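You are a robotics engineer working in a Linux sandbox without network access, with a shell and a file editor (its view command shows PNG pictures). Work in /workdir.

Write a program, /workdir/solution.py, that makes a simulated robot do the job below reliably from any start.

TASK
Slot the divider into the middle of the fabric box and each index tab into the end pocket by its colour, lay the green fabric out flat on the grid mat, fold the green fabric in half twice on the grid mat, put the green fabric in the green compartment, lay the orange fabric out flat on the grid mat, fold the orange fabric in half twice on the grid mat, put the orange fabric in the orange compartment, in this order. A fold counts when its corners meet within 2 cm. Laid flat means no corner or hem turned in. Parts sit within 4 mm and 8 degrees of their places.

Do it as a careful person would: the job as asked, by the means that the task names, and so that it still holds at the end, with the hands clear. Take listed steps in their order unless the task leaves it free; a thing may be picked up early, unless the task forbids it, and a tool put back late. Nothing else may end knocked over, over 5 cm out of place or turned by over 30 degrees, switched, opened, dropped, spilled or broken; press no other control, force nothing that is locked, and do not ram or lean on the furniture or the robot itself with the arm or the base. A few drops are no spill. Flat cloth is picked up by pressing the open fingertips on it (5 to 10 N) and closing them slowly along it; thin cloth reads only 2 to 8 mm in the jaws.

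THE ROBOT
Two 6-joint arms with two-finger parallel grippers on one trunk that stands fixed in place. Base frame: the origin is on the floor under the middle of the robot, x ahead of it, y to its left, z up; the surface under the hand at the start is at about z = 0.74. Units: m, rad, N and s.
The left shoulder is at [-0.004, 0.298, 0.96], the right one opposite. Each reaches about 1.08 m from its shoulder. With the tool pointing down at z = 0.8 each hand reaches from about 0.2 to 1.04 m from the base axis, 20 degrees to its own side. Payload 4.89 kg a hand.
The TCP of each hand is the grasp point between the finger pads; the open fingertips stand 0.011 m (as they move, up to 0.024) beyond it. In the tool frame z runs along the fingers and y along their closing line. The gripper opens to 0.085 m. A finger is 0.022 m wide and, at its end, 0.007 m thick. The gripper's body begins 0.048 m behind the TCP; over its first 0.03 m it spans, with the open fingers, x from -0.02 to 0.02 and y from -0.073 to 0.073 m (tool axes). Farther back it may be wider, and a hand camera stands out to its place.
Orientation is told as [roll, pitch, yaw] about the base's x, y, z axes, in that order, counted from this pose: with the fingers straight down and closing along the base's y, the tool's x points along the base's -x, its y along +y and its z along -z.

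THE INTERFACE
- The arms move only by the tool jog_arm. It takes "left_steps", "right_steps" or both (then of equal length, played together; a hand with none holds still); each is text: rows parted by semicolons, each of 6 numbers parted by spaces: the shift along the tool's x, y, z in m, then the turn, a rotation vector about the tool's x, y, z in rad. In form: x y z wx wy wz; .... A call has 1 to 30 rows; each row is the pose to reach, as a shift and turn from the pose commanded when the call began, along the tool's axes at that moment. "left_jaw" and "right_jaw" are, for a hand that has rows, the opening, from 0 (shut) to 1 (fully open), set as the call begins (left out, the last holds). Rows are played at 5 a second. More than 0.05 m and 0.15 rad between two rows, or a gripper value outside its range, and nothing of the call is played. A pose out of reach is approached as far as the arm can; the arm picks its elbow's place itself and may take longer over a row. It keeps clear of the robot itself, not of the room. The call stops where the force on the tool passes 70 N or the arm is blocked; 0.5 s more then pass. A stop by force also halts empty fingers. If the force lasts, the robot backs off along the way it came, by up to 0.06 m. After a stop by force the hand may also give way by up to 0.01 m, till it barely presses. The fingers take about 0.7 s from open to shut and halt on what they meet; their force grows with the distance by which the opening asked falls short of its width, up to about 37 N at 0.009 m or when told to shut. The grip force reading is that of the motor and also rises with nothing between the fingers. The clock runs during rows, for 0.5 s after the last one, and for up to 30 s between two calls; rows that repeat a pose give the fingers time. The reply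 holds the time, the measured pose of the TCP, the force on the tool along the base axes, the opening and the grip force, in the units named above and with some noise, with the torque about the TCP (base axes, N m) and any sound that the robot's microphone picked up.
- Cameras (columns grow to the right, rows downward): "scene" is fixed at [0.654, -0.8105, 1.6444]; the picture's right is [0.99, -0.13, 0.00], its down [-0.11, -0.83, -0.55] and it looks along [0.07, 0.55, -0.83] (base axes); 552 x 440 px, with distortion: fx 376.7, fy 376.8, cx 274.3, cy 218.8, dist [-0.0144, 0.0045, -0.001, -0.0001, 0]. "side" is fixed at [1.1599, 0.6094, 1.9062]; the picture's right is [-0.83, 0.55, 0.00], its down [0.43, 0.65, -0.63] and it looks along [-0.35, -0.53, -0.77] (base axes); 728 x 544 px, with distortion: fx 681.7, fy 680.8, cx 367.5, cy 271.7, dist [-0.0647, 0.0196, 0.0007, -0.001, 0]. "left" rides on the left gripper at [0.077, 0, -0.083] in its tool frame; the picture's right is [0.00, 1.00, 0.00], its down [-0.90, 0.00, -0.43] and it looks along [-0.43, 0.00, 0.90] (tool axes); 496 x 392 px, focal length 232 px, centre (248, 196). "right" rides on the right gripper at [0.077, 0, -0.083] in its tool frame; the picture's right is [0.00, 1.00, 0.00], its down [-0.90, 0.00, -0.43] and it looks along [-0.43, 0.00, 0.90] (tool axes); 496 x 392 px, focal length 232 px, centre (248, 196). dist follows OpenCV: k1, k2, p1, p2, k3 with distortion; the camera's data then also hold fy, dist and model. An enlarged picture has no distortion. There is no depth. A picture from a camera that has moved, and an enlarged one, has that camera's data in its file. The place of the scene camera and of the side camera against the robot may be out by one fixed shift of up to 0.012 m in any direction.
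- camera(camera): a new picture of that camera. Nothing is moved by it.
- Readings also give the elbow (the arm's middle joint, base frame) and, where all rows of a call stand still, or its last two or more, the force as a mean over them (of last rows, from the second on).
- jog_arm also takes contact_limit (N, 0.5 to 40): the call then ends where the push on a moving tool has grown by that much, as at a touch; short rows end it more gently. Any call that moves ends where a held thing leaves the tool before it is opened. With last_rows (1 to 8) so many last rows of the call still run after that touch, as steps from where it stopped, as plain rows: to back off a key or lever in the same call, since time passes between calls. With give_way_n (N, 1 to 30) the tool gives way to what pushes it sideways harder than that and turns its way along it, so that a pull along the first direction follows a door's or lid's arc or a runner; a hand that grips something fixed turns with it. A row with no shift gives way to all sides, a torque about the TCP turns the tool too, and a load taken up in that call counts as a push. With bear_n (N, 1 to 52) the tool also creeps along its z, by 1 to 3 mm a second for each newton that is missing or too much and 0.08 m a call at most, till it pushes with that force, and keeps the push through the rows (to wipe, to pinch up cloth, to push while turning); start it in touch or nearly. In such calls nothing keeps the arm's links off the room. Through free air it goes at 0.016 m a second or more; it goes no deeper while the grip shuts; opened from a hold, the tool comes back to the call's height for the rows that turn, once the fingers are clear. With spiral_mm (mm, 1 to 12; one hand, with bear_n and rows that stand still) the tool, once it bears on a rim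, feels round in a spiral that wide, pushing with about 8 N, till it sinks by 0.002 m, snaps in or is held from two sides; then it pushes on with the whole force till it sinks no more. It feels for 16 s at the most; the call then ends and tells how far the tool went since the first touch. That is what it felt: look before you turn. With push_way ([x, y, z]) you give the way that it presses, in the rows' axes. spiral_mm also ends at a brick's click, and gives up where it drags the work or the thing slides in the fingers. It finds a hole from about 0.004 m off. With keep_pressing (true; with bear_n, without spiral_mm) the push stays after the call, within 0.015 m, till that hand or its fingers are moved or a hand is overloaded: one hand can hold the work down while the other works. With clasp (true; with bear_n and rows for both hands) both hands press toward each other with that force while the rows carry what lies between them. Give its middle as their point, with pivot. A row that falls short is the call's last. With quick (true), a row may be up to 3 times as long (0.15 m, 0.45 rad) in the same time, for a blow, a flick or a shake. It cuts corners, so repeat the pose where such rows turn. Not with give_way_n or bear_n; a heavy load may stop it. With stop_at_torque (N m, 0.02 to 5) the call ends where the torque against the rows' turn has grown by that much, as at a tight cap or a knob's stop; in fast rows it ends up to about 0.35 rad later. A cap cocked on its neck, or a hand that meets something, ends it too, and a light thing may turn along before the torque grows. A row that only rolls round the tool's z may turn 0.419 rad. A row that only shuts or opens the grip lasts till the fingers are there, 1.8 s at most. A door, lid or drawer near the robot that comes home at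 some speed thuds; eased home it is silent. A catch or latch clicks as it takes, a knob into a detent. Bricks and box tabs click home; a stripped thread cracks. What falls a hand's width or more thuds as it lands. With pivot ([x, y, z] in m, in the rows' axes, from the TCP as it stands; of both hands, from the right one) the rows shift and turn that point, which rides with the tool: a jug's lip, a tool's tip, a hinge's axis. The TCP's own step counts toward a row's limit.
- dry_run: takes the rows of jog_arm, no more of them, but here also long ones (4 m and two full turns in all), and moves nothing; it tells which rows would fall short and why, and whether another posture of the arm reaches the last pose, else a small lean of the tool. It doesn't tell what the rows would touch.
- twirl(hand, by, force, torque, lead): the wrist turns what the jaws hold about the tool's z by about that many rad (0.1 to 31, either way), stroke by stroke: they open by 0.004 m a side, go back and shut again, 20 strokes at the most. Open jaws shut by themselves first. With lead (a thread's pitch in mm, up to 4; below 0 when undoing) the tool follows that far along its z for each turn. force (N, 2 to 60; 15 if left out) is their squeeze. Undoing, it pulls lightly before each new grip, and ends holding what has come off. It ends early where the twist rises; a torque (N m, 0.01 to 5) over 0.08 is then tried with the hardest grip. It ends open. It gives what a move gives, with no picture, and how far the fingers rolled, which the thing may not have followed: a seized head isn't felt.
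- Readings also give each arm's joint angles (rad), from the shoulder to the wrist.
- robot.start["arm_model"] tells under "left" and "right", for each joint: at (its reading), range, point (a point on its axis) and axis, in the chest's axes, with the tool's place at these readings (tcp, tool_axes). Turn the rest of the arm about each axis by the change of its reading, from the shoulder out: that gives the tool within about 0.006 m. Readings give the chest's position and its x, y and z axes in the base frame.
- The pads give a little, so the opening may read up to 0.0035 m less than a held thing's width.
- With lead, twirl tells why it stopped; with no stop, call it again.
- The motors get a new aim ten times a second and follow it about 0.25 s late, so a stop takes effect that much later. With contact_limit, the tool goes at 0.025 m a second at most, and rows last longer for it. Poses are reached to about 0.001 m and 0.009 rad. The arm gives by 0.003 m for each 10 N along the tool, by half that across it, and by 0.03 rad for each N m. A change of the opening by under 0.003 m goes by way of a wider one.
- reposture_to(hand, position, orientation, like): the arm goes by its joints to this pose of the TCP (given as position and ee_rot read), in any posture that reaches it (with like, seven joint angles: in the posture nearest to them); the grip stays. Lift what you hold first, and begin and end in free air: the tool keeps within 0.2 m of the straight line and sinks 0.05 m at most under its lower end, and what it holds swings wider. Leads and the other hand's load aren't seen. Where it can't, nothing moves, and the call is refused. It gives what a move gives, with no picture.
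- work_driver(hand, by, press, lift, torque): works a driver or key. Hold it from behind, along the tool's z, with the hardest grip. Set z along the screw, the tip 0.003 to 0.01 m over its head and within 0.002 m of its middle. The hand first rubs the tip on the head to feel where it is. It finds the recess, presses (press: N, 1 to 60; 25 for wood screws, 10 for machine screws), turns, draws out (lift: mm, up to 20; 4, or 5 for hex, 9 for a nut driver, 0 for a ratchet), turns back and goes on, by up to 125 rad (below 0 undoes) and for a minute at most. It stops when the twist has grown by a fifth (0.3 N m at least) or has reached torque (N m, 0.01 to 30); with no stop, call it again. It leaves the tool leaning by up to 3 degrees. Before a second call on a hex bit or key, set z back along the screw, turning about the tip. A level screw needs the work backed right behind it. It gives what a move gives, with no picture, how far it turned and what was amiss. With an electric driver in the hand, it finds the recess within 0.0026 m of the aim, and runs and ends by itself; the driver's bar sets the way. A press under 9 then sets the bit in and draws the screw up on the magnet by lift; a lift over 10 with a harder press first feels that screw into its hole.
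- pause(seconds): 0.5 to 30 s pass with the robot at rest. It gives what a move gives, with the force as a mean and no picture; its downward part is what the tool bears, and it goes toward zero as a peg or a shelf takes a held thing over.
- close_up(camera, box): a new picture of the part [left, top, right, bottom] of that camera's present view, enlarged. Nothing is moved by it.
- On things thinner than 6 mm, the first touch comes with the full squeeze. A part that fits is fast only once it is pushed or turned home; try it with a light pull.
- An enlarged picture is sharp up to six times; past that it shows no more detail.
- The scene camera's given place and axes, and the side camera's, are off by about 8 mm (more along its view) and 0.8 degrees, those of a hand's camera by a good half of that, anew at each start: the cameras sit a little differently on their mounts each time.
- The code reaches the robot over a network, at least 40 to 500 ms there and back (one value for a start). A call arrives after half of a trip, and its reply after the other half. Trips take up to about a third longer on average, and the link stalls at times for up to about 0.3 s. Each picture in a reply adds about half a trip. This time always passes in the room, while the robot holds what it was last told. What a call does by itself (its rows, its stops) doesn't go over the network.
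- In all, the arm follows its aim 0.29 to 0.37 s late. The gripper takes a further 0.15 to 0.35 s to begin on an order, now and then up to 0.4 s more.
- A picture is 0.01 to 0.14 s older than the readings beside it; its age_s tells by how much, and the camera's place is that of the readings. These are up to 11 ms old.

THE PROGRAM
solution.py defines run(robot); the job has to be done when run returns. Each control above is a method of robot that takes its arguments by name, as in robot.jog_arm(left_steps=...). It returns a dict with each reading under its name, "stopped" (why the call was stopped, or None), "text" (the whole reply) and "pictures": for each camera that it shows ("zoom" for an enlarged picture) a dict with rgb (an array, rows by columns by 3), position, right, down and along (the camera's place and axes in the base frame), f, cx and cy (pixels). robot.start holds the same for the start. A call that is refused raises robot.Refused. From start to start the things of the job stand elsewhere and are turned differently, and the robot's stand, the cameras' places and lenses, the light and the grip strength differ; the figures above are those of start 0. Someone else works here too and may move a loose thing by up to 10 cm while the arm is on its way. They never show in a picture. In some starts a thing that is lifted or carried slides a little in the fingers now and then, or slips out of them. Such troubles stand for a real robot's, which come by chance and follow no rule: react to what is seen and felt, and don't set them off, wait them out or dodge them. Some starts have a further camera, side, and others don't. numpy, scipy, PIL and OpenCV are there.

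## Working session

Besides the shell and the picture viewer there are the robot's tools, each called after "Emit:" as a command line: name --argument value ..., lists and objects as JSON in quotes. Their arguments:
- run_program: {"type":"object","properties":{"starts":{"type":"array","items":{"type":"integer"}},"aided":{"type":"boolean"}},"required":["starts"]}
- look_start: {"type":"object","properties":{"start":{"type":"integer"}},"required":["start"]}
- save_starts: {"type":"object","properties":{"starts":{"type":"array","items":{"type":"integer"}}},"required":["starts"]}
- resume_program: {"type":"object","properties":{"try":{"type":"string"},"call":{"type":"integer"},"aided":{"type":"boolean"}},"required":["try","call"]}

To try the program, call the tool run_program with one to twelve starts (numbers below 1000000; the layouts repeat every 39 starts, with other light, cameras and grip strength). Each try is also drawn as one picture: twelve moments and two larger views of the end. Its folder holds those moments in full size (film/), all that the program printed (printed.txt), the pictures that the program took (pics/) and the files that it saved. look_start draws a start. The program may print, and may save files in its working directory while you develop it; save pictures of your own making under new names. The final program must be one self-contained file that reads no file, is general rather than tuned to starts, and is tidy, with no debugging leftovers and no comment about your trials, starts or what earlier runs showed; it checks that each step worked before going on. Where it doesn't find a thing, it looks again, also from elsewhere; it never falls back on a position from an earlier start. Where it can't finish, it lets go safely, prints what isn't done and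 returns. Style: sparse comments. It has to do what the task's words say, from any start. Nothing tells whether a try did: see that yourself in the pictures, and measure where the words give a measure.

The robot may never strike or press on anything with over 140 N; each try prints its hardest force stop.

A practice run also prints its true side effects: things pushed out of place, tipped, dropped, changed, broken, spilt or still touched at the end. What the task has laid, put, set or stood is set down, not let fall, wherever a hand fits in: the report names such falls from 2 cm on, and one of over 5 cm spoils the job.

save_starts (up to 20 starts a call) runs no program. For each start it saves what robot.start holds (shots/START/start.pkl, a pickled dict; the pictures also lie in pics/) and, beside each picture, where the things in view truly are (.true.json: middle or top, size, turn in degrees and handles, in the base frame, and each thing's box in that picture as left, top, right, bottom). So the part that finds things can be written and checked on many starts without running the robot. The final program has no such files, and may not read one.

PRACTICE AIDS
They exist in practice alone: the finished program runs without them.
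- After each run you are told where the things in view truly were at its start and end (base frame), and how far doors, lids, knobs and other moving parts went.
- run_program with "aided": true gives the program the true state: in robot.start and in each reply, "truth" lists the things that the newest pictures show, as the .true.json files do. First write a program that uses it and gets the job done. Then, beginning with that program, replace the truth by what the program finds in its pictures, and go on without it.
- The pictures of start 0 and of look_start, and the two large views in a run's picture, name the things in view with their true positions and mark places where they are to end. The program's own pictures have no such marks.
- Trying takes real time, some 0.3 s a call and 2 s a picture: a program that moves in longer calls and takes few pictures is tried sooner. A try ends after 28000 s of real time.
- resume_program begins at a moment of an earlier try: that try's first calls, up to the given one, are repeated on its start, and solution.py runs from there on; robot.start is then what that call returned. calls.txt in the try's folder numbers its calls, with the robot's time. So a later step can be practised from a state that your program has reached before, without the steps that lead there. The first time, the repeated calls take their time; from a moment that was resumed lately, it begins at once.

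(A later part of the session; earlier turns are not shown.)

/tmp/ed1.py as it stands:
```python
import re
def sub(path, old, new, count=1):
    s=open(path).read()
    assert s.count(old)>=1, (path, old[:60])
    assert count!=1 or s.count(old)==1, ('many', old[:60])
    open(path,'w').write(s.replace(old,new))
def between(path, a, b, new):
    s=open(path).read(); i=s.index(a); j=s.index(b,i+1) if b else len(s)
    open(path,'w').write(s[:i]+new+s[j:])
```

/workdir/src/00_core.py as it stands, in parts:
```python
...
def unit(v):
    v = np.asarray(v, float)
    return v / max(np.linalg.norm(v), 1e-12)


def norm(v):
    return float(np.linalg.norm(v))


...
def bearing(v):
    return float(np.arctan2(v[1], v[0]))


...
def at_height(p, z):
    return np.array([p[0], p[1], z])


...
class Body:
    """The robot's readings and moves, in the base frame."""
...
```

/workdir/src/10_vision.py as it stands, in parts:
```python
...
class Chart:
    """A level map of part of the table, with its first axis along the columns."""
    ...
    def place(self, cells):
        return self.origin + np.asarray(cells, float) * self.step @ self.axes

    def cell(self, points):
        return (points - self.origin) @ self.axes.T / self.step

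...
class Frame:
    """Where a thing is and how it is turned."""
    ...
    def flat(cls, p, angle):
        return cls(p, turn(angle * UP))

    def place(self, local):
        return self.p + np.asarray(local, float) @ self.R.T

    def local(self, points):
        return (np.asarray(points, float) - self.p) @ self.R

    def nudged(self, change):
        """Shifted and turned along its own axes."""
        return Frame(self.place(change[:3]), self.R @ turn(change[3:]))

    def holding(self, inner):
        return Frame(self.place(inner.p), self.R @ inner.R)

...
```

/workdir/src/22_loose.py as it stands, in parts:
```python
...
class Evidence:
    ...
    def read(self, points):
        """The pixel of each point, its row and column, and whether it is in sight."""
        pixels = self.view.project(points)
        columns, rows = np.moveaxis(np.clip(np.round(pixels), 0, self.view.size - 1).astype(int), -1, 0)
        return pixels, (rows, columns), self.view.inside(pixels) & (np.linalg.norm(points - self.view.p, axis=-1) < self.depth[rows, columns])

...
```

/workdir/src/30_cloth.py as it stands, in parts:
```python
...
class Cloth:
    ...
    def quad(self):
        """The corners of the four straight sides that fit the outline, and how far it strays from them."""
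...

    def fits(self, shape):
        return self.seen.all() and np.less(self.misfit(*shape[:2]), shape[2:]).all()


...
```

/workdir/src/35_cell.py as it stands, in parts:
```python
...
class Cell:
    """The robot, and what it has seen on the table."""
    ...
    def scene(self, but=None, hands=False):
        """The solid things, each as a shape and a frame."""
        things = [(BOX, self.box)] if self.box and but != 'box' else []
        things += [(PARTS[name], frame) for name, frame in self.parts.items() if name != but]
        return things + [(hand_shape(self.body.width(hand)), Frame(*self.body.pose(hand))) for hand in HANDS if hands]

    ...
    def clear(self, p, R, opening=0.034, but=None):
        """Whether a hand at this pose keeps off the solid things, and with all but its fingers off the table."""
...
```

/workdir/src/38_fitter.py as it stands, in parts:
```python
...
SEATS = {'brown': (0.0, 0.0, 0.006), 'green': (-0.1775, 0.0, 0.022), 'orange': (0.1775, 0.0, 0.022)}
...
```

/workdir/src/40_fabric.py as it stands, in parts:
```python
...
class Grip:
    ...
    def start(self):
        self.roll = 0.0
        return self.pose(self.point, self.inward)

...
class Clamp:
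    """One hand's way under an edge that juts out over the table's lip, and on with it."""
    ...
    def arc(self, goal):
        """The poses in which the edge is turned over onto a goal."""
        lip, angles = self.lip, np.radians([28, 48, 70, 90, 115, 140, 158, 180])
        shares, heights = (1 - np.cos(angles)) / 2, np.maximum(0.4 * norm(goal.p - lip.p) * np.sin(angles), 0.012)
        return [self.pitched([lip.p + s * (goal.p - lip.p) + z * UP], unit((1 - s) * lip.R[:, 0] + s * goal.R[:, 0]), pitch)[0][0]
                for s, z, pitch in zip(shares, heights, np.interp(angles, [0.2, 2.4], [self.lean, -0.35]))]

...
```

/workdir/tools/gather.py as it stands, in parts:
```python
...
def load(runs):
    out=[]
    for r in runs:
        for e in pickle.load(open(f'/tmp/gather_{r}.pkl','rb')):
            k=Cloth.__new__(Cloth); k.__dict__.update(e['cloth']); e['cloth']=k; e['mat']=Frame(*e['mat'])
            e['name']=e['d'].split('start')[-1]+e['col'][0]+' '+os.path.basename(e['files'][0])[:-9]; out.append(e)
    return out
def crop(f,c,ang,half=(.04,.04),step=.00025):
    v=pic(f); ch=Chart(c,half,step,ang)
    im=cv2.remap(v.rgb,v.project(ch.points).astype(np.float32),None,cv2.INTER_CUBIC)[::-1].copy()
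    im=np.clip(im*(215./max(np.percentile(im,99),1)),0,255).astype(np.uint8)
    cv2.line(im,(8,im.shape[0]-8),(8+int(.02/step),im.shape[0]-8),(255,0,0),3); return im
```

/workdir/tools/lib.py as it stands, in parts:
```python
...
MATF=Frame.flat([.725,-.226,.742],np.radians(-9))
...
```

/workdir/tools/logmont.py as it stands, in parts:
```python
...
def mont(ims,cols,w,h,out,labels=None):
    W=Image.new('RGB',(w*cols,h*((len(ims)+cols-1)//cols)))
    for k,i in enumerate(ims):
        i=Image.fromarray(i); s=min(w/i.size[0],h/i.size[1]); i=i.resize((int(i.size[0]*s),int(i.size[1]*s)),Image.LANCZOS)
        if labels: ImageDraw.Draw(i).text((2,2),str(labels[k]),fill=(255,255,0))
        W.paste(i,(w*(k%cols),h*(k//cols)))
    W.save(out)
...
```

View /workdir/view/a.png

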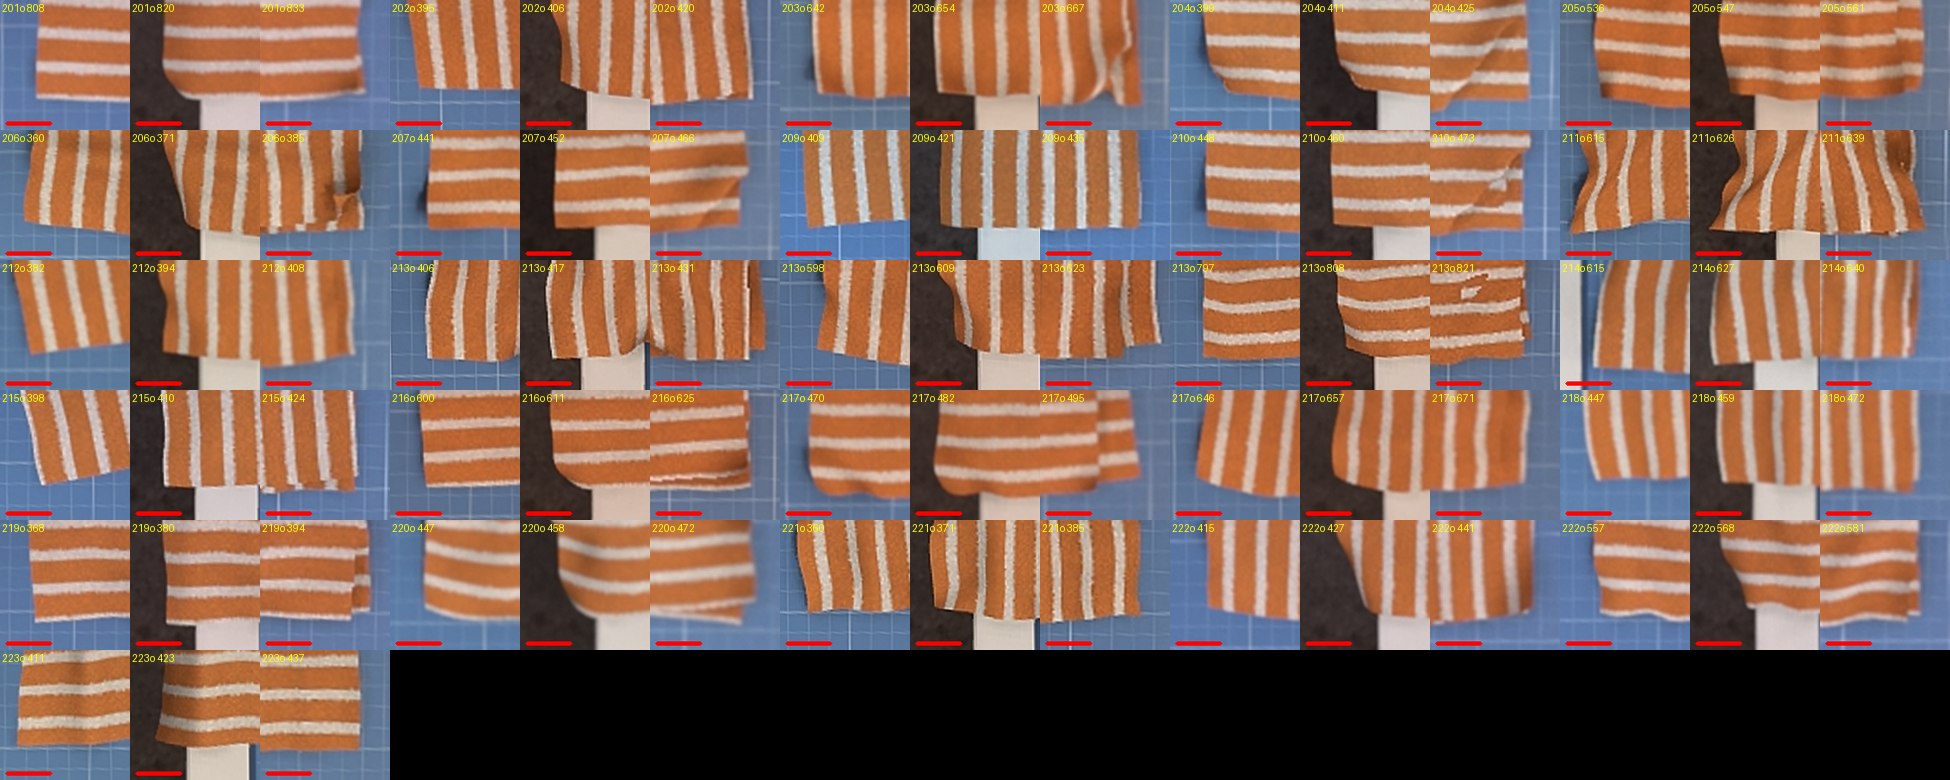

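```bash
cd /workdir && sed -n '/    def clamp/,/    def floor/p' runs/031_start204/solution.py; for s in 203 204 206 207 210 201 202 205; do grep -h clamped runs/031_start$s/notes.txt | tail -2 | head -1; done
```

```text
    def clamp(self, clamps):
        """Brings a finger of each hand up under the jutting edge and shuts them; backs out if a hand is empty."""
        body = self.body
        stage = lambda *steps: {hand: [clamp.approach[i] for i in steps] for hand, clamp in clamps.items()}
        body.travel({hand: clamps[hand].approach[0] if hand in clamps else self.cell.park(hand) for hand in HANDS}, dict.fromkeys(clamps, GAPE))
        body.sweep(stage(1, 2), 0.08)
        under = all(body.is_at(hand, *clamp.approach[2]) for hand, clamp in clamps.items())
        if under and not body.sweep(stage(3, 4, 5), 0.025, contact_limit=5):
            body.stay(clamps, 5, 0.0)
        note('clamped', under, body.now['stopped'], *['%.1f' % (1000 * body.width(hand)) for hand in clamps])
        if not all(HOLDING < body.width(hand) < 0.01 for hand in clamps):
            body.stay(clamps, 4, GAPE)
            body.sweep(stage(2, 1, 0) if under else stage(0), 0.08)
            raise Trouble('the fingers missed the edge of the %s fabric' % self.colour)
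        self.held = clamps

    def fold(self, cloth):
        """Takes the jutting end, a sheet's by both corners, and turns it over onto the far end."""
        body, (near, far), clamps = self.body, self.ends(cloth), {}
        for hand, side, lane, slack in [('right', -1, 0.0, 0.0)] if self.folds else [('left', 1, 0.09, 0.005), ('right', -1, -0.09, 0.005)]:
            bite = self.beyond(near.place([0, lane, 0])) - 0.006 - 0.002 * (self.failures % 3)
            lip, goal = near.nudged([bite, lane, 0, 0, 0, 0]), far.nudged([-bite - slack, lane, 0, 0, 0, 0])
            clamps[hand] = Clamp(body.arms[hand], side, lip, goal, 0.9 if self.failures % 3 else 1.2)
            note('clamp', hand, '%.1f' % (1000 * bite), np.round([np.arcsin(R[:, 2] @ near.R[:, 0]) for _, R in clamps[hand].approach[-1:] + clamps[hand].arc[-1:]], 2))
        if not all(self.cell.clear(*pose) for clamp in clamps.values() for pose in clamp.arc[2:]):
            raise Trouble('something is in the way of the fold')
        self.clamp(clamps)
        body.sweep({hand: clamp.arc for hand, clamp in clamps.items()}, 0.07)
        note('turned', *['%.1f' % (1000 * body.width(hand)) for hand in clamps])
        self.let_go(0.044)
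        self.folds += 1

    def floor(self):
[605 1116 #119] clamped True None 1.9 1.5
[372 706 #84] clamped True None 1.5 1.7
[335 667 #73] clamped True None 1.8 1.5
[411 796 #92] clamped True None 1.5 1.7
[421 745 #93] clamped True None 1.6 1.7
[768 1303 #191] clamped True None 1.4 1.7
[367 687 #81] clamped True None 1.7 1.5
[503 936 #104] clamped True None 1.9 1.8
```

```bash
cd /workdir && cat tools/fakefold.py | head -50; ls shots | wc -l; grep -n "^BOX\|def box_shape" -A14 src/20_solids.py | head -30; sed -n '/^def truly/,$p' runs/032_start141/solution.py | tail -n +4; stat -c '%y %n' runs/03[0-3]_start{140,151,152,163,200,211,212,223}/calls.txt 2>/dev/null; grep -n "HAND = \|FINGERTIP =\|def finger_reach" -A3 src/00_core.py
```

```text
import sys,os; sys.path.insert(0,'/workdir/tools')
from fake import *
os.makedirs('/tmp/fk',exist_ok=True); os.chdir('/tmp/fk')
for n in map(int,sys.argv[1:]):
    if os.path.exists('notes.txt'): os.remove('notes.txt')
    G={}; exec(compile(open('/workdir/solution.py').read(),'sol','exec'),G); G['START']=n
    f=Fake(n); f.green=n%2==0; f._n=7; brink=(n%3>0)==f.green
    f.scenes=[(0,0,.1,.121,.121,1),(-.091,.045,.02,.121,.121,1),(-.03,.045,.02,.06,.121,1),(-.091,.04,.02,.121,.06,1),(-.028,.04,0,.061,.061,1),(-.15,.045,.03,.061,.061,1)]
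    cell=G['Cell'](f); F=G['Frame']; cell.mat=F.flat([.725,-.226,.74],np.radians(-9)); cell.box=F.flat([.805,.055,.74],np.radians(-9)); cell.brink=.19
    for k in G['SEATS']: cell.parts[k]=cell.box.holding(F.flat(G['SEATS'][k],np.pi/2))
    cell.racks={'brown':F.flat([.97,-.267,.746],np.radians(-123))}
    cell.find_box=lambda v=():None
    fab=G['Fabric'](cell,'green' if f.green else 'orange')
    sv=fab.survey
    cnt=iter(range(99))
    def survey(near): f.k=next(cnt); return sv(near)
    fab.survey=survey
    class C:
        def __init__(s,v,c,fl): s.middle=fl.p; s.sides=np.zeros(2); s.fill=1.
        def is_neat(s): return True
    R=G['Contents']; G['Contents']=lambda *a:(R(*a),C(*a))[1]
    G['CAP'][0]=300
    try: fab.put_away()
    except Exception:
        import traceback; traceback.print_exc()
    print(os.popen("grep -v -E 'closed|pull' notes.txt | cut -c1-150 | head -30").read())
40
60:def box_shape():
61-    blocks = [('wood', (-0.174, -0.09, 0.0), (0.174, 0.09, 0.0055), 0)]
62-    for k, colour in ((-1, 'green'), (1, 'orange')):
63-        blocks += [(colour, (0.0102 * k, -0.0827, 0.0), (0.167 * k, 0.0827, 0.0062), 0),
64-                   ('wood', (0.168 * k, -0.09, 0.0), (0.174 * k, 0.09, 0.05), 0),
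65-                   ('wood', (-0.174, 0.084 * k, 0.0), (0.174, 0.09 * k, 0.05), 0),
66-                   ('wood', (0.174 * k, -0.03, 0.019), (0.1835 * k, 0.03, 0.043), 0),
67-                   ('wood', (-0.008, 0.076 * k, 0.0), (0.008, 0.084 * k, 0.048), 0)]
68-    return Shape(blocks, 0.005)
69-
70-
71:BOX = box_shape()
72-PARTS = {'brown': Shape([('brown', (-0.082, -0.003, 0.0), (0.082, 0.003, 0.044), 0),
73-                         ('brown', (-0.035, -0.003, 0.044), (0.035, 0.003, 0.066), 0.01)], 0.003),
74-         **{colour: Shape([(colour, (-0.025, -0.002, 0.0), (0.025, 0.002, 0.056), 0)], 0.002) for colour in ('green', 'orange')}}
75-RACKS = {name: Shape([('wood', (-shape.high[0] - 0.018, -0.022, -0.006), (shape.high[0] + 0.018, 0.022, 0.016), 0)], 1.0) for name, shape in PARTS.items()}
76-
77-
78-def hand_shape(opening):
79-    blocks = [('wood', (-0.038, -0.045, -0.3), (0.038, 0.045, -0.055), 0)]
80-    for k in (1, -1):
81-        blocks += [('wood', (-0.012, k * (opening / 2 + 0.0005), -0.02), (0.012, k * (opening / 2 + 0.014), 0.024), 0),
82-                   ('wood', (-0.02, k * max(opening / 2 - 0.005, 0.004), -0.09), (0.02, k * (0.05 + 0.3 * opening), -0.014), 0)]
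83-    return Shape(blocks, 1.0)
84-
85-
def watch(self,tag):
    note('watch',tag,'%.1f'%(1000*self.body.width('left')))
    self.eyes.look('scene',[self.tip('left')-.04*UP],.1,tag=tag)
def chain(robot):
    CAP[0]=330
    if START%3: COMPARTMENTS['green']=COMPARTMENTS['orange']
    Fabric.is_stowed=lambda s:(report(s,s.look_in(),3),True)[1]
    Contents.is_neat=lambda s:True
    cell=Cell(robot); cell.find_mat(); f=Fitter(cell)
    views=cell.overview(); cell.find_box(views); f.locate('brown',views)
    for colour in ('green',): Fabric(cell,colour).put_away()
    note('ALL DONE')
def run(robot):
    try: chain(robot)
    except TimeUp: note('TIME UP')
    except Exception: note(traceback.format_exc())
    savelog()
1970-01-01 00:00:00.000000000 +0000 runs/032_start140/calls.txt
1970-01-01 00:00:00.000000000 +0000 runs/032_start151/calls.txt
1970-01-01 00:00:00.000000000 +0000 runs/030_start152/calls.txt
1970-01-01 00:00:00.000000000 +0000 runs/030_start163/calls.txt
1970-01-01 00:00:00.000000000 +0000 runs/031_start200/calls.txt
1970-01-01 00:00:00.000000000 +0000 runs/031_start211/calls.txt
1970-01-01 00:00:00.000000000 +0000 runs/033_start212/calls.txt
1970-01-01 00:00:00.000000000 +0000 runs/033_start223/calls.txt
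17:FINGERTIP = 0.0245
18-
19-
20-class Trouble(Exception):
--
74:def finger_reach(opening):
75-    """How far the fingertips stand beyond the TCP."""
76-    return np.interp(opening, [0.02, 0.036, 0.052], [FINGERTIP, 0.0235, 0.021])
77-
--
100:    HAND = np.array([[0, 0, 0.008, 0.016], [0, -0.028, -0.028, 0.018], [0, 0.028, -0.028, 0.018], [0, -0.048, -0.06, 0.023],
101-                     [0, 0.048, -0.06, 0.023], [0, 0, -0.085, 0.043], [0.077, 0, -0.088, 0.028], [-0.042, 0, -0.075, 0.024]])
102-
103-    def __init__(self, model, chest, axes):
```

```bash
cd /workdir && cat tools/fake.py | head -60; cat > tools/r5.py <<'EOF'
exec(open('/workdir/tools/gather.py').read())
E=load(['031','033']); seen={}
for e in E: seen[e['d']]=e['mat']
print(np.array([[*m.p[:2],np.degrees(bearing(m.R[:,0]))] for m in seen.values()]).std(0), np.array([[*m.p[:2],np.degrees(bearing(m.R[:,0]))] for m in seen.values()]).mean(0))
B=[]
for s in range(39):
    for f in glob.glob(f'/workdir/shots/{s}/pics/*scene.true.json'):
        tr=json.load(open(f)); tr=tr if isinstance(tr,list) else tr['things']
        b=[t for t in tr if t['name']=='fabric box']; 
        if b: B.append(MATF.local(np.array(b[0].get('centre') or b[0].get('middle') or b[0].get('top'))))
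B=np.array(B); print(B.min(0),B.max(0))
class R: pass
for s in (0,5,17):
  r=R(); r.start=start(s); cell=Cell.__new__(Cell); cell.body=body=Body(r); cell.mat=MATF; cell.box=Frame.flat(at_height(MATF.place([B[:,0].mean(),B[:,1].min(),0]),.74),np.radians(-9)); cell.parts={k:cell.box.holding(Frame.flat(SEATS[k],np.pi/2)) for k in SEATS}; cell.racks={}
  for v0,lane in ((0.045,.09),(.045,.106),(0.03,.106),(0.0,.106)):
    out=[]
    for hand,side,k in (('left',1,1),('right',-1,-1)):
        try:
            c=Clamp(body.arms[hand],side,MATF.nudged([-.196,v0+k*lane,0,0,0,0]),1.2); arc=c.arc(MATF.nudged([.012,v0+k*lane,0,0,0,0]))
            out.append((hand,round(c.lean,2),np.round([np.arcsin(R[:,2]@MATF.R[:,0]) for _,R in arc],2).tolist()[-4:],all(cell.clear(*p) for p in arc[2:]),cell.clear(*arc[-1],.044),round(arc[-1][1][:,0]@MATF.R[:,1],1)))
        except Trouble as t: out.append(t)
    print(s,v0,lane,out)
EOF
python tools/r5.py
```

```text
"""Kinematics-only stand-in, to catch plain coding errors before a real try."""
from lib import *
class Fake:
    class Refused(Exception): pass
    def __init__(s,n=0):
        s.start=start(n); s.r=dict(s.start); s._n=0; s.b=Body(s); s.mount=Eyes(s.b).mounts; s.scenes=[]; s.k=0; s.minroom=1
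    def jog_arm(s,**k):
        s._n+=1; s.r=dict(s.r); n=0; s.b.now=s.r; allp={h:[s.b.pose(h)] for h in HANDS}
        for h in HANDS:
            if h+'_steps' not in k: continue
            rows=np.array([r.split() for r in k[h+'_steps'].split(';')],float); n=len(rows); assert n<=30
            s.b.now=s.r; p,R=s.b.pose(h); last=(p,R); lq=np.array(s.b.now[h+'_joint angles'])[[0,1,3,4,5,6]]
            for r in rows:
                P,Q=p+R@r[:3],R@turn(r[3:]); m=3 if k.get('quick') else 1
                assert norm(P-last[0])<=.05*m and norm(rotvec(last[1].T@Q))<=.15*m,(h,'step',norm(P-last[0]),norm(rotvec(last[1].T@Q)))
                q=s.b.arms[h].solve(P,Q,spare=0.0)
                if q is None: print('  UNREACHABLE',s._n,h,P)
                else:
                    if np.abs(q-lq)[:5].max()>.8: print('  JUMP',s._n,h,lq,q)
                    lq=q; pts=s.b.arms[h].forward(q)[2]
                    if (pts[3:,2]+(pts[3:,0]<.45)).min()<.87: print('  LOW WRIST',s._n,h,pts[3:].round(2).tolist())
                last=(P,Q); allp[h].append(last)
            s.r[h+'_position']=[round(float(x),5) for x in P]; s.r[h+'_ee_rot']=[round(float(x),5) for x in Rotation.from_matrix(Q@TOOL_DOWN).as_euler('xyz')]; s.r[h+'_joint angles']=list(np.insert(lq,2,0))
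            if h+'_jaw' in k:
                if k[h+'_jaw']>0 and s.r[h+'_gripper_width']<.003: s.pending=True
                s.r[h+'_gripper_width']=max(k[h+'_jaw']*.085,.002)
        rm=[s.b.room({h:allp[h][min(i,len(allp[h])-1)] for h in HANDS}) for i in range(0,n+1,2)]; rm=[x for x in rm if x>-1]
        if rm and min(rm)<0.015: print('  ROOM',s._n,round(min(rm),3))
        if getattr(s,'pending',0): s.k+=1; s.pending=False
        s.r['time']+=n/5+.8; return s.r
    def pause(s,seconds): s._n+=1; s.r['time']+=seconds+.5; return s.r
    def camera(s,camera): return s.close_up(camera,None)
    def close_up(s,camera,box):
        s._n+=1; pic=dict(s.start['pictures'][camera]); s.b.now=s.r
        if camera in HANDS:
            F=Frame(*s.b.pose(camera)).holding(s.mount[camera]); pic.update(position=F.p,right=F.R[:,0],down=F.R[:,1],along=F.R[:,2])
        v=View(pic); px=np.stack(np.meshgrid(np.arange(v.size[0]),np.arange(v.size[1])),-1); M=Frame.flat([.725,-.226,.74],np.radians(-9))
        l=M.local(v.on_plane(px,.74)); im=np.full(pic['rgb'].shape,150,np.uint8)
        im[(np.abs(l[...,0])<.16)&(np.abs(l[...,1])<.175)]=(70,105,150)
        if s.scenes and s._n>6:
            u,w,a,hu,hv,cut=s.scenes[min(s.k+(camera=='left' and s.r['right_gripper_width']<.003),len(s.scenes)-1)]; c=Frame.flat([u,w,0],a).local(l)
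            m=(np.abs(c[...,0])<hu)&(np.abs(c[...,1])<hv)&(c[...,0]+c[...,1]>-cut)
            im[m]=(70,120,70) if s.green else (170,95,55); im[m&((c[...,0]+hu)%.018>.009)&((c[...,0]+hu)%.018<.014)&(c[...,0]<hu-.008)]=150
        pic['rgb']=cv2.GaussianBlur(im,(0,0),.6); return dict(pictures={camera:pic})
[0.004  0.0035 0.3044] [ 0.7237 -0.2259 -9.0281]
[0.0351 0.2901 0.023 ] [0.0351 0.2901 0.023 ]
0 0.045 0.09 [('left', np.float64(1.2), [-0.07, -0.23, -0.17, -0.17], True, True, np.float64(1.0)), ('right', np.float64(1.02), [-0.11, -0.35, -0.35, -0.35], True, True, np.float64(-1.0))]
0 0.045 0.106 [('left', np.float64(1.2), [-0.07, -0.26, -0.2, -0.2], True, True, np.float64(1.0)), ('right', np.float64(0.99), [-0.11, -0.35, -0.35, -0.35], True, True, np.float64(-1.0))]
0 0.03 0.106 [('left', np.float64(1.2), [-0.07, -0.23, -0.17, -0.17], True, True, np.float64(1.0)), ('right', np.float64(0.96), [-0.12, -0.35, -0.35, -0.35], True, True, np.float64(-1.0))]
0 0.0 0.106 [('left', np.float64(1.2), [-0.07, -0.17, -0.14, -0.11], True, True, np.float64(1.0)), ('right', np.float64(0.9), [-0.13, -0.35, -0.35, -0.35], True, True, np.float64(-1.0))]
5 0.045 0.09 [('left', np.float64(1.2), [-0.07, -0.23, -0.17, -0.17], True, True, np.float64(1.0)), ('right', np.float64(1.02), [-0.11, -0.35, -0.35, -0.35], True, True, np.float64(-1.0))]
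5 0.045 0.106 [('left', np.float64(1.2), [-0.07, -0.26, -0.2, -0.2], True, True, np.float64(1.0)), ('right', np.float64(0.99), [-0.11, -0.35, -0.35, -0.35], True, True, np.float64(-1.0))]
5 0.03 0.106 [('left', np.float64(1.2), [-0.07, -0.23, -0.17, -0.17], True, True, np.float64(1.0)), ('right', np.float64(0.96), [-0.12, -0.35, -0.35, -0.35], True, True, np.float64(-1.0))]
5 0.0 0.106 [('left', np.float64(1.2), [-0.07, -0.17, -0.14, -0.11], True, True, np.float64(1.0)), ('right', np.float64(0.9), [-0.13, -0.35, -0.35, -0.35], True, True, np.float64(-1.0))]
17 0.045 0.09 [('left', np.float64(1.2), [-0.07, -0.23, -0.17, -0.17], True, True, np.float64(1.0)), ('right', np.float64(1.02), [-0.11, -0.35, -0.35, -0.35], True, True, np.float64(-1.0))]
17 0.045 0.106 [('left', np.float64(1.2), [-0.07, -0.26, -0.2, -0.2], True, True, np.float64(1.0)), ('right', np.float64(0.99), [-0.11, -0.35, -0.35, -0.35], True, True, np.float64(-1.0))]
17 0.03 0.106 [('left', np.float64(1.2), [-0.07, -0.23, -0.17, -0.17], True, True, np.float64(1.0)), ('right', np.float64(0.96), [-0.12, -0.35, -0.35, -0.35], True, True, np.float64(-1.0))]
17 0.0 0.106 [('left', np.float64(1.2), [-0.07, -0.17, -0.14, -0.11], True, True, np.float64(1.0)), ('right', np.float64(0.9), [-0.13, -0.35, -0.35, -0.35], True, True, np.float64(-1.0))]
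```

```bash
cd /workdir && cmp solution.py /tmp/final_v1.py && echo unchanged; cat > tools/g5.py <<'EOF'
exec(open('/workdir/tools/gather.py').read())
for run in sys.argv[1:]:
  E=load([run]); R=[]
  for a,b in zip(E,E[1:]):
    if a['kind']==0 and b['kind']==1 and a['d']==b['d'] and a['mat'].local(a['cloth'].middle)[0]<-.06:
        m=a['mat']; A,B=m.local(a['cloth'].edge),m.local(b['cloth'].edge); v0=m.local(a['cloth'].middle)[1]
        far=lambda L,v:L[np.abs(L[:,1]-v0-v)<.008,0].max()
        x=A[:,0].max()-.025; side=lambda L:L[np.abs(L[:,0]-x)<.008,1]
        R.append([1000*(far(B,v)-far(A,v)) for v in (.095,0,-.095)]+[1000*(side(B).max()-side(A).max()),1000*(side(A).min()-side(B).min())])
  R=np.array(R)
  for k,n in enumerate(('over left','over mid','over right','out left','out right')): print(run,n,np.sort(R[:,k]).round().astype(int).tolist())
EOF
python tools/g5.py 031 032 033
```

```text
unchanged
031 over left [-3, -2, -1, 0, 0, 0, 1, 1, 2, 2, 2, 2, 4, 4, 4, 4, 6, 6, 7, 7, 8, 8, 12]
031 over mid [-1, -1, 0, 1, 1, 1, 1, 1, 1, 1, 1, 1, 1, 1, 1, 1, 1, 2, 3, 3, 4, 4, 5]
031 over right [-2, 0, 1, 1, 1, 2, 2, 2, 3, 4, 4, 4, 5, 5, 6, 7, 7, 7, 8, 8, 9, 9, 14]
031 out left [-1, 0, 0, 0, 0, 1, 1, 1, 1, 1, 1, 2, 2, 2, 2, 2, 3, 4, 4, 4, 5, 7, 9]
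031 out right [1, 1, 1, 1, 1, 1, 2, 2, 2, 2, 2, 2, 2, 2, 3, 3, 3, 5, 5, 7, 8, 9, 9]
032 over left [0, 1, 1, 1, 1, 2, 3, 4, 5, 9, 9]
032 over mid [-1, 0, 1, 1, 1, 1, 1, 2, 2, 5, 5]
032 over right [0, 1, 2, 3, 4, 5, 5, 6, 6, 9, 10]
032 out left [-2, 1, 1, 1, 2, 3, 3, 3, 4, 4, 7]
032 out right [0, 0, 0, 0, 1, 1, 2, 4, 5, 5, 8]
033 over left [-6, -1, -1, 0, 0, 0, 1, 2, 2, 2, 2, 3, 3, 4, 4, 4, 4, 4, 4, 5, 5, 5, 6, 6, 7, 8, 8, 13]
033 over mid [0, 0, 0, 0, 0, 0, 0, 0, 0, 1, 1, 1, 1, 1, 1, 1, 1, 1, 2, 2, 2, 2, 3, 4, 4, 5, 5, 9]
033 over right [-2, -2, -1, -1, -1, 0, 0, 0, 1, 1, 2, 2, 2, 2, 2, 3, 3, 3, 4, 4, 4, 5, 6, 6, 7, 7, 9, 14]
033 out left [-1, -1, -1, 0, 0, 0, 0, 1, 1, 1, 1, 1, 2, 2, 2, 2, 2, 3, 4, 5, 5, 7, 7, 8, 9, 10, 10, 10]
033 out right [-2, -1, -1, 0, 1, 1, 1, 1, 1, 1, 1, 1, 1, 1, 2, 3, 3, 3, 3, 3, 3, 4, 4, 5, 6, 6, 8, 8]
```

```bash
cd /workdir && cp -r src /tmp/src_1725 && python - <<'EOF'
exec(open('/tmp/ed1.py').read())
sub('src/30_cloth.py','''    def fits(self, shape):
''','''    def staggers(self):
        """How far apart the tips of the layers are seen at each corner."""
        corners, found = self.quad()[0], []
        for k, corner in enumerate(corners):
            first, second = (unit(corner - corners[i]) for i in (k - 1, k - 3))
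            rim = self.edge[np.argsort(np.linalg.norm(self.edge - corner, axis=1))[:90]]
            found.append(norm(rim[(rim @ (first + 0.33 * second)).argmax()] - rim[(rim @ (second + 0.33 * first)).argmax()]))
        return found

    def breadth(self):
        """The greatest extent across the length; a strip widens where its hems do not meet."""
        corners = self.quad()[0]
        along = unit(max((corners[k + 1] - corners[k] + corners[k - 2] - corners[k - 1] for k in (0, 1)), key=norm))
        u, v, _ = Frame.flat(self.middle, bearing(along)).local(self.edge).T
        return max(np.ptp(v[np.abs(u - station) < 0.006]) for station in u[::5])

    def fits(self, shape):
''')
EOF
cat > tools/g6.py <<'EOF'
exec(open('/workdir/tools/gather.py').read())
E=load(sys.argv[1:]); ims,labels=[],[]; state=None; S={1:[],2:[]}
for a,b in zip(E,E[1:]):
    if a['d']!=b['d']: state=None
    if b['kind']==1 and (a['kind']==0 and a['mat'].local(a['cloth'].middle)[0]<-.06 or state==1): state=1
    elif b['kind']==2 and state: state=2
    else: state=None
    if state:
        c=b['cloth']; st=np.array(c.staggers())*1000; k=st.argmax(); q=c.quad()[0]
        S[state].append((st.max(),c.breadth()*1000,b['name'],np.sign(b['mat'].local(q[k])-b['mat'].local(q.mean(0)))[:2],b,q[k]+.02*unit(q.mean(0)-q[k])))
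for k in S:
    per={}
    for r in S[k]: per.setdefault(r[2][:4],[]).append(r)
    L=sum([v[:4] for v in per.values()],[])
    print(k,len(L),'stagger',np.sort([r[0] for r in L]).round().astype(int).tolist())
    print('breadth',[(r[2],round(r[1])) for r in sorted(L,key=lambda r:-r[1])[:14]])
    for r in sorted(L,key=lambda r:-r[0])[:24]:
        ims.append(crop(r[4]['files'][0],r[5],bearing(r[4]['mat'].R[:,0]),(.03,.03),.0003)); labels.append(r[2]+' %.0f'%r[0])
mont(ims,12,165,165,'/workdir/view/a.png',labels)
EOF
python tools/g6.py 031 032 033
```

```text
1 140 stagger [3, 3, 3, 3, 3, 3, 3, 4, 4, 4, 4, 4, 4, 4, 4, 4, 4, 4, 4, 4, 4, 4, 4, 4, 4, 4, 4, 5, 5, 5, 5, 5, 5, 5, 5, 5, 5, 5, 5, 5, 5, 5, 5, 5, 5, 5, 6, 6, 6, 6, 6, 6, 6, 6, 6, 6, 6, 7, 7, 7, 7, 7, 7, 7, 8, 8, 8, 8, 8, 8, 8, 8, 8, 8, 9, 9, 9, 9, 9, 9, 9, 10, 10, 10, 10, 11, 11, 11, 12, 12, 12, 12, 12, 12, 12, 12, 13, 13, 13, 13, 13, 13, 13, 14, 14, 14, 14, 14, 14, 14, 14, 15, 15, 15, 15, 15, 16, 16, 16, 16, 17, 17, 17, 18, 18, 18, 19, 20, 21, 21, 21, 21, 22, 22, 25, 25, 27, 31, 31, 37]
breadth [('220o 483', 132), ('219g 210', 130), ('214g 457', 129), ('147g 202', 128), ('147g 190', 127), ('200g 310', 127), ('217o 495', 127), ('211g 217', 127), ('213o 470', 127), ('210o 508', 126), ('200g 345', 126), ('210o 496', 126), ('210o 485', 126), ('211g 241', 126)]
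2 93 stagger [3, 3, 3, 3, 3, 3, 3, 3, 4, 4, 4, 4, 5, 5, 5, 5, 6, 6, 6, 6, 7, 7, 7, 7, 7, 7, 7, 8, 9, 9, 9, 10, 10, 10, 11, 11, 11, 11, 11, 12, 12, 12, 13, 13, 13, 13, 13, 13, 13, 13, 13, 14, 14, 14, 14, 14, 14, 15, 15, 15, 15, 16, 16, 16, 16, 16, 16, 17, 17, 17, 18, 18, 18, 18, 18, 19, 19, 19, 19, 21, 21, 21, 22, 23, 23, 23, 24, 25, 28, 28, 38, 39, 45]
breadth [('141g 195', 134), ('219g 224', 133), ('219g 236', 131), ('211g 255', 131), ('220g 282', 131), ('147g 216', 130), ('220g 270', 130), ('204o 461', 130), ('222o 466', 130), ('202o 456', 130), ('214g 471', 130), ('214g 482', 129), ('147g 228', 129), ('215g 256', 129)]
```

View /workdir/view/a.png

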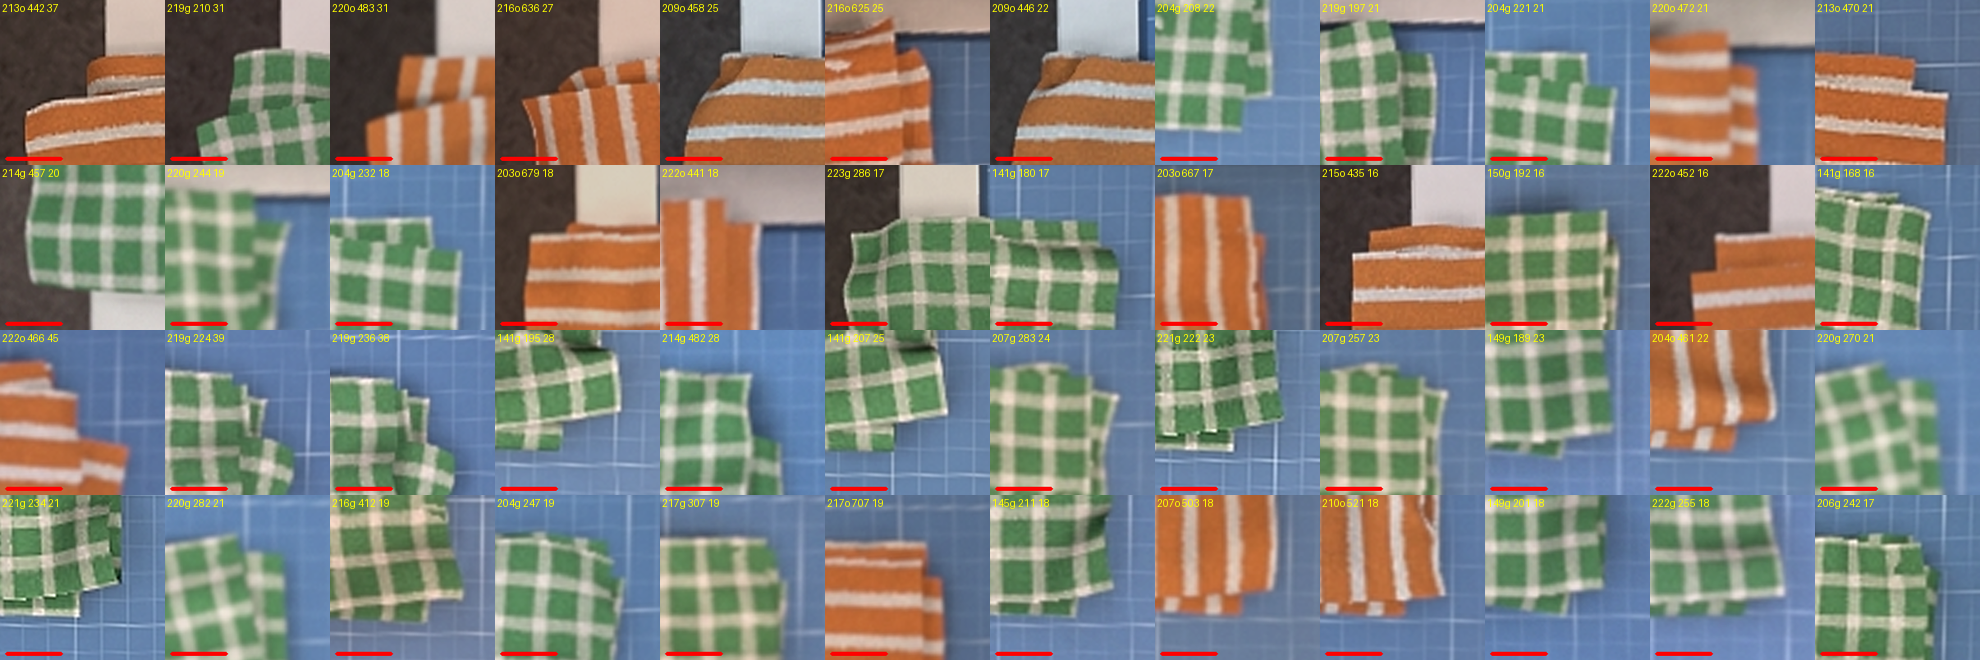

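```bash
cd /workdir && cat > tools/g7.py <<'EOF'
exec(open('/workdir/tools/gather.py').read())
E=load(sys.argv[1:]); ims,labels=[],[]; R=[]
for a,b in zip(E,E[1:]):
    if a['kind']==1 and b['kind']==2 and a['d']==b['d'] and a['mat'].local(a['cloth'].middle)[0]<-.06:
        m=a['mat']; q=sorted(a['cloth'].quad()[0],key=lambda p:p@m.R[:,0]); f=Frame.flat((q[2]+q[3])/2,bearing(q[2]+q[3]-q[0]-q[1]))
        c=f.place([-.012,0,0]); half=(.032,.074); im=crop(b['files'][0],c,bearing(f.R[:,0]),half,.0005)[::-1].copy(); ch=Chart(c,half,.0005,bearing(f.R[:,0]))
        for p in ch.cell(a['cloth'].edge)[::2]: cv2.circle(im,tuple(int(round(x)) for x in p),0,(255,255,0),-1)
        ims.append(im[::-1].copy()); labels.append(b['name']+' %.0f'%(1000*max(b['cloth'].staggers())))
        A,B=f.local(a['cloth'].edge),f.local(b['cloth'].edge)
        far=lambda L,v:L[np.abs(L[:,1]-v)<.012,0].max(); side=lambda L:L[np.abs(L[:,0]+.012)<.008,1]
        R.append([1000*(far(B,v)-far(A,v)) for v in (.05,0,-.05)]+[1000*(side(B).max()-side(A).max()),1000*(side(A).min()-side(B).min())])
R=np.array(R)
for k,n in enumerate(('over hem','over mid','over crease','out hem','out crease')): print(n,np.sort(R[:,k]).round().astype(int).tolist())
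mont(ims,15,129,297,'/workdir/view/a.png',labels)
EOF
python tools/g7.py 031 032 033
```

```text
over hem [-1, 0, 1, 1, 2, 3, 4, 4, 4, 4, 4, 5, 5, 5, 5, 5, 5, 5, 6, 6, 6, 6, 7, 7, 7, 7, 7, 7, 7, 8, 8, 8, 8, 8, 8, 9, 9, 9, 9, 9, 9, 10, 10, 10, 11, 11, 11, 11, 11, 12, 12, 13, 14, 15, 15, 16, 16]
over mid [0, 1, 2, 3, 4, 5, 5, 6, 6, 6, 6, 7, 7, 7, 7, 7, 8, 8, 8, 8, 8, 8, 8, 8, 8, 9, 9, 9, 9, 9, 10, 10, 10, 10, 10, 10, 10, 10, 10, 11, 11, 11, 11, 11, 11, 12, 12, 13, 13, 13, 13, 14, 14, 14, 14, 14, 15]
over crease [0, 1, 1, 2, 3, 5, 5, 5, 6, 6, 6, 6, 6, 7, 8, 8, 8, 9, 9, 9, 9, 9, 9, 9, 9, 10, 10, 10, 10, 11, 11, 11, 11, 11, 11, 11, 11, 11, 11, 12, 12, 13, 13, 13, 13, 14, 14, 15, 15, 16, 16, 17, 18, 18, 18, 19, 19]
out hem [-1, 0, 0, 0, 0, 0, 0, 0, 0, 0, 0, 1, 1, 1, 1, 1, 2, 2, 2, 2, 2, 2, 2, 2, 2, 2, 3, 3, 3, 3, 3, 3, 3, 4, 4, 4, 4, 4, 5, 5, 5, 5, 6, 6, 6, 6, 6, 6, 6, 6, 6, 7, 7, 7, 8, 8, 8]
out crease [-8, -7, -1, -1, -1, 0, 0, 0, 0, 0, 0, 0, 0, 0, 0, 0, 0, 0, 0, 1, 1, 1, 1, 1, 1, 1, 1, 1, 1, 1, 1, 1, 1, 1, 1, 1, 1, 2, 2, 2, 2, 2, 2, 3, 3, 3, 3, 3, 3, 4, 5, 5, 6, 8, 8, 8, 9]
```

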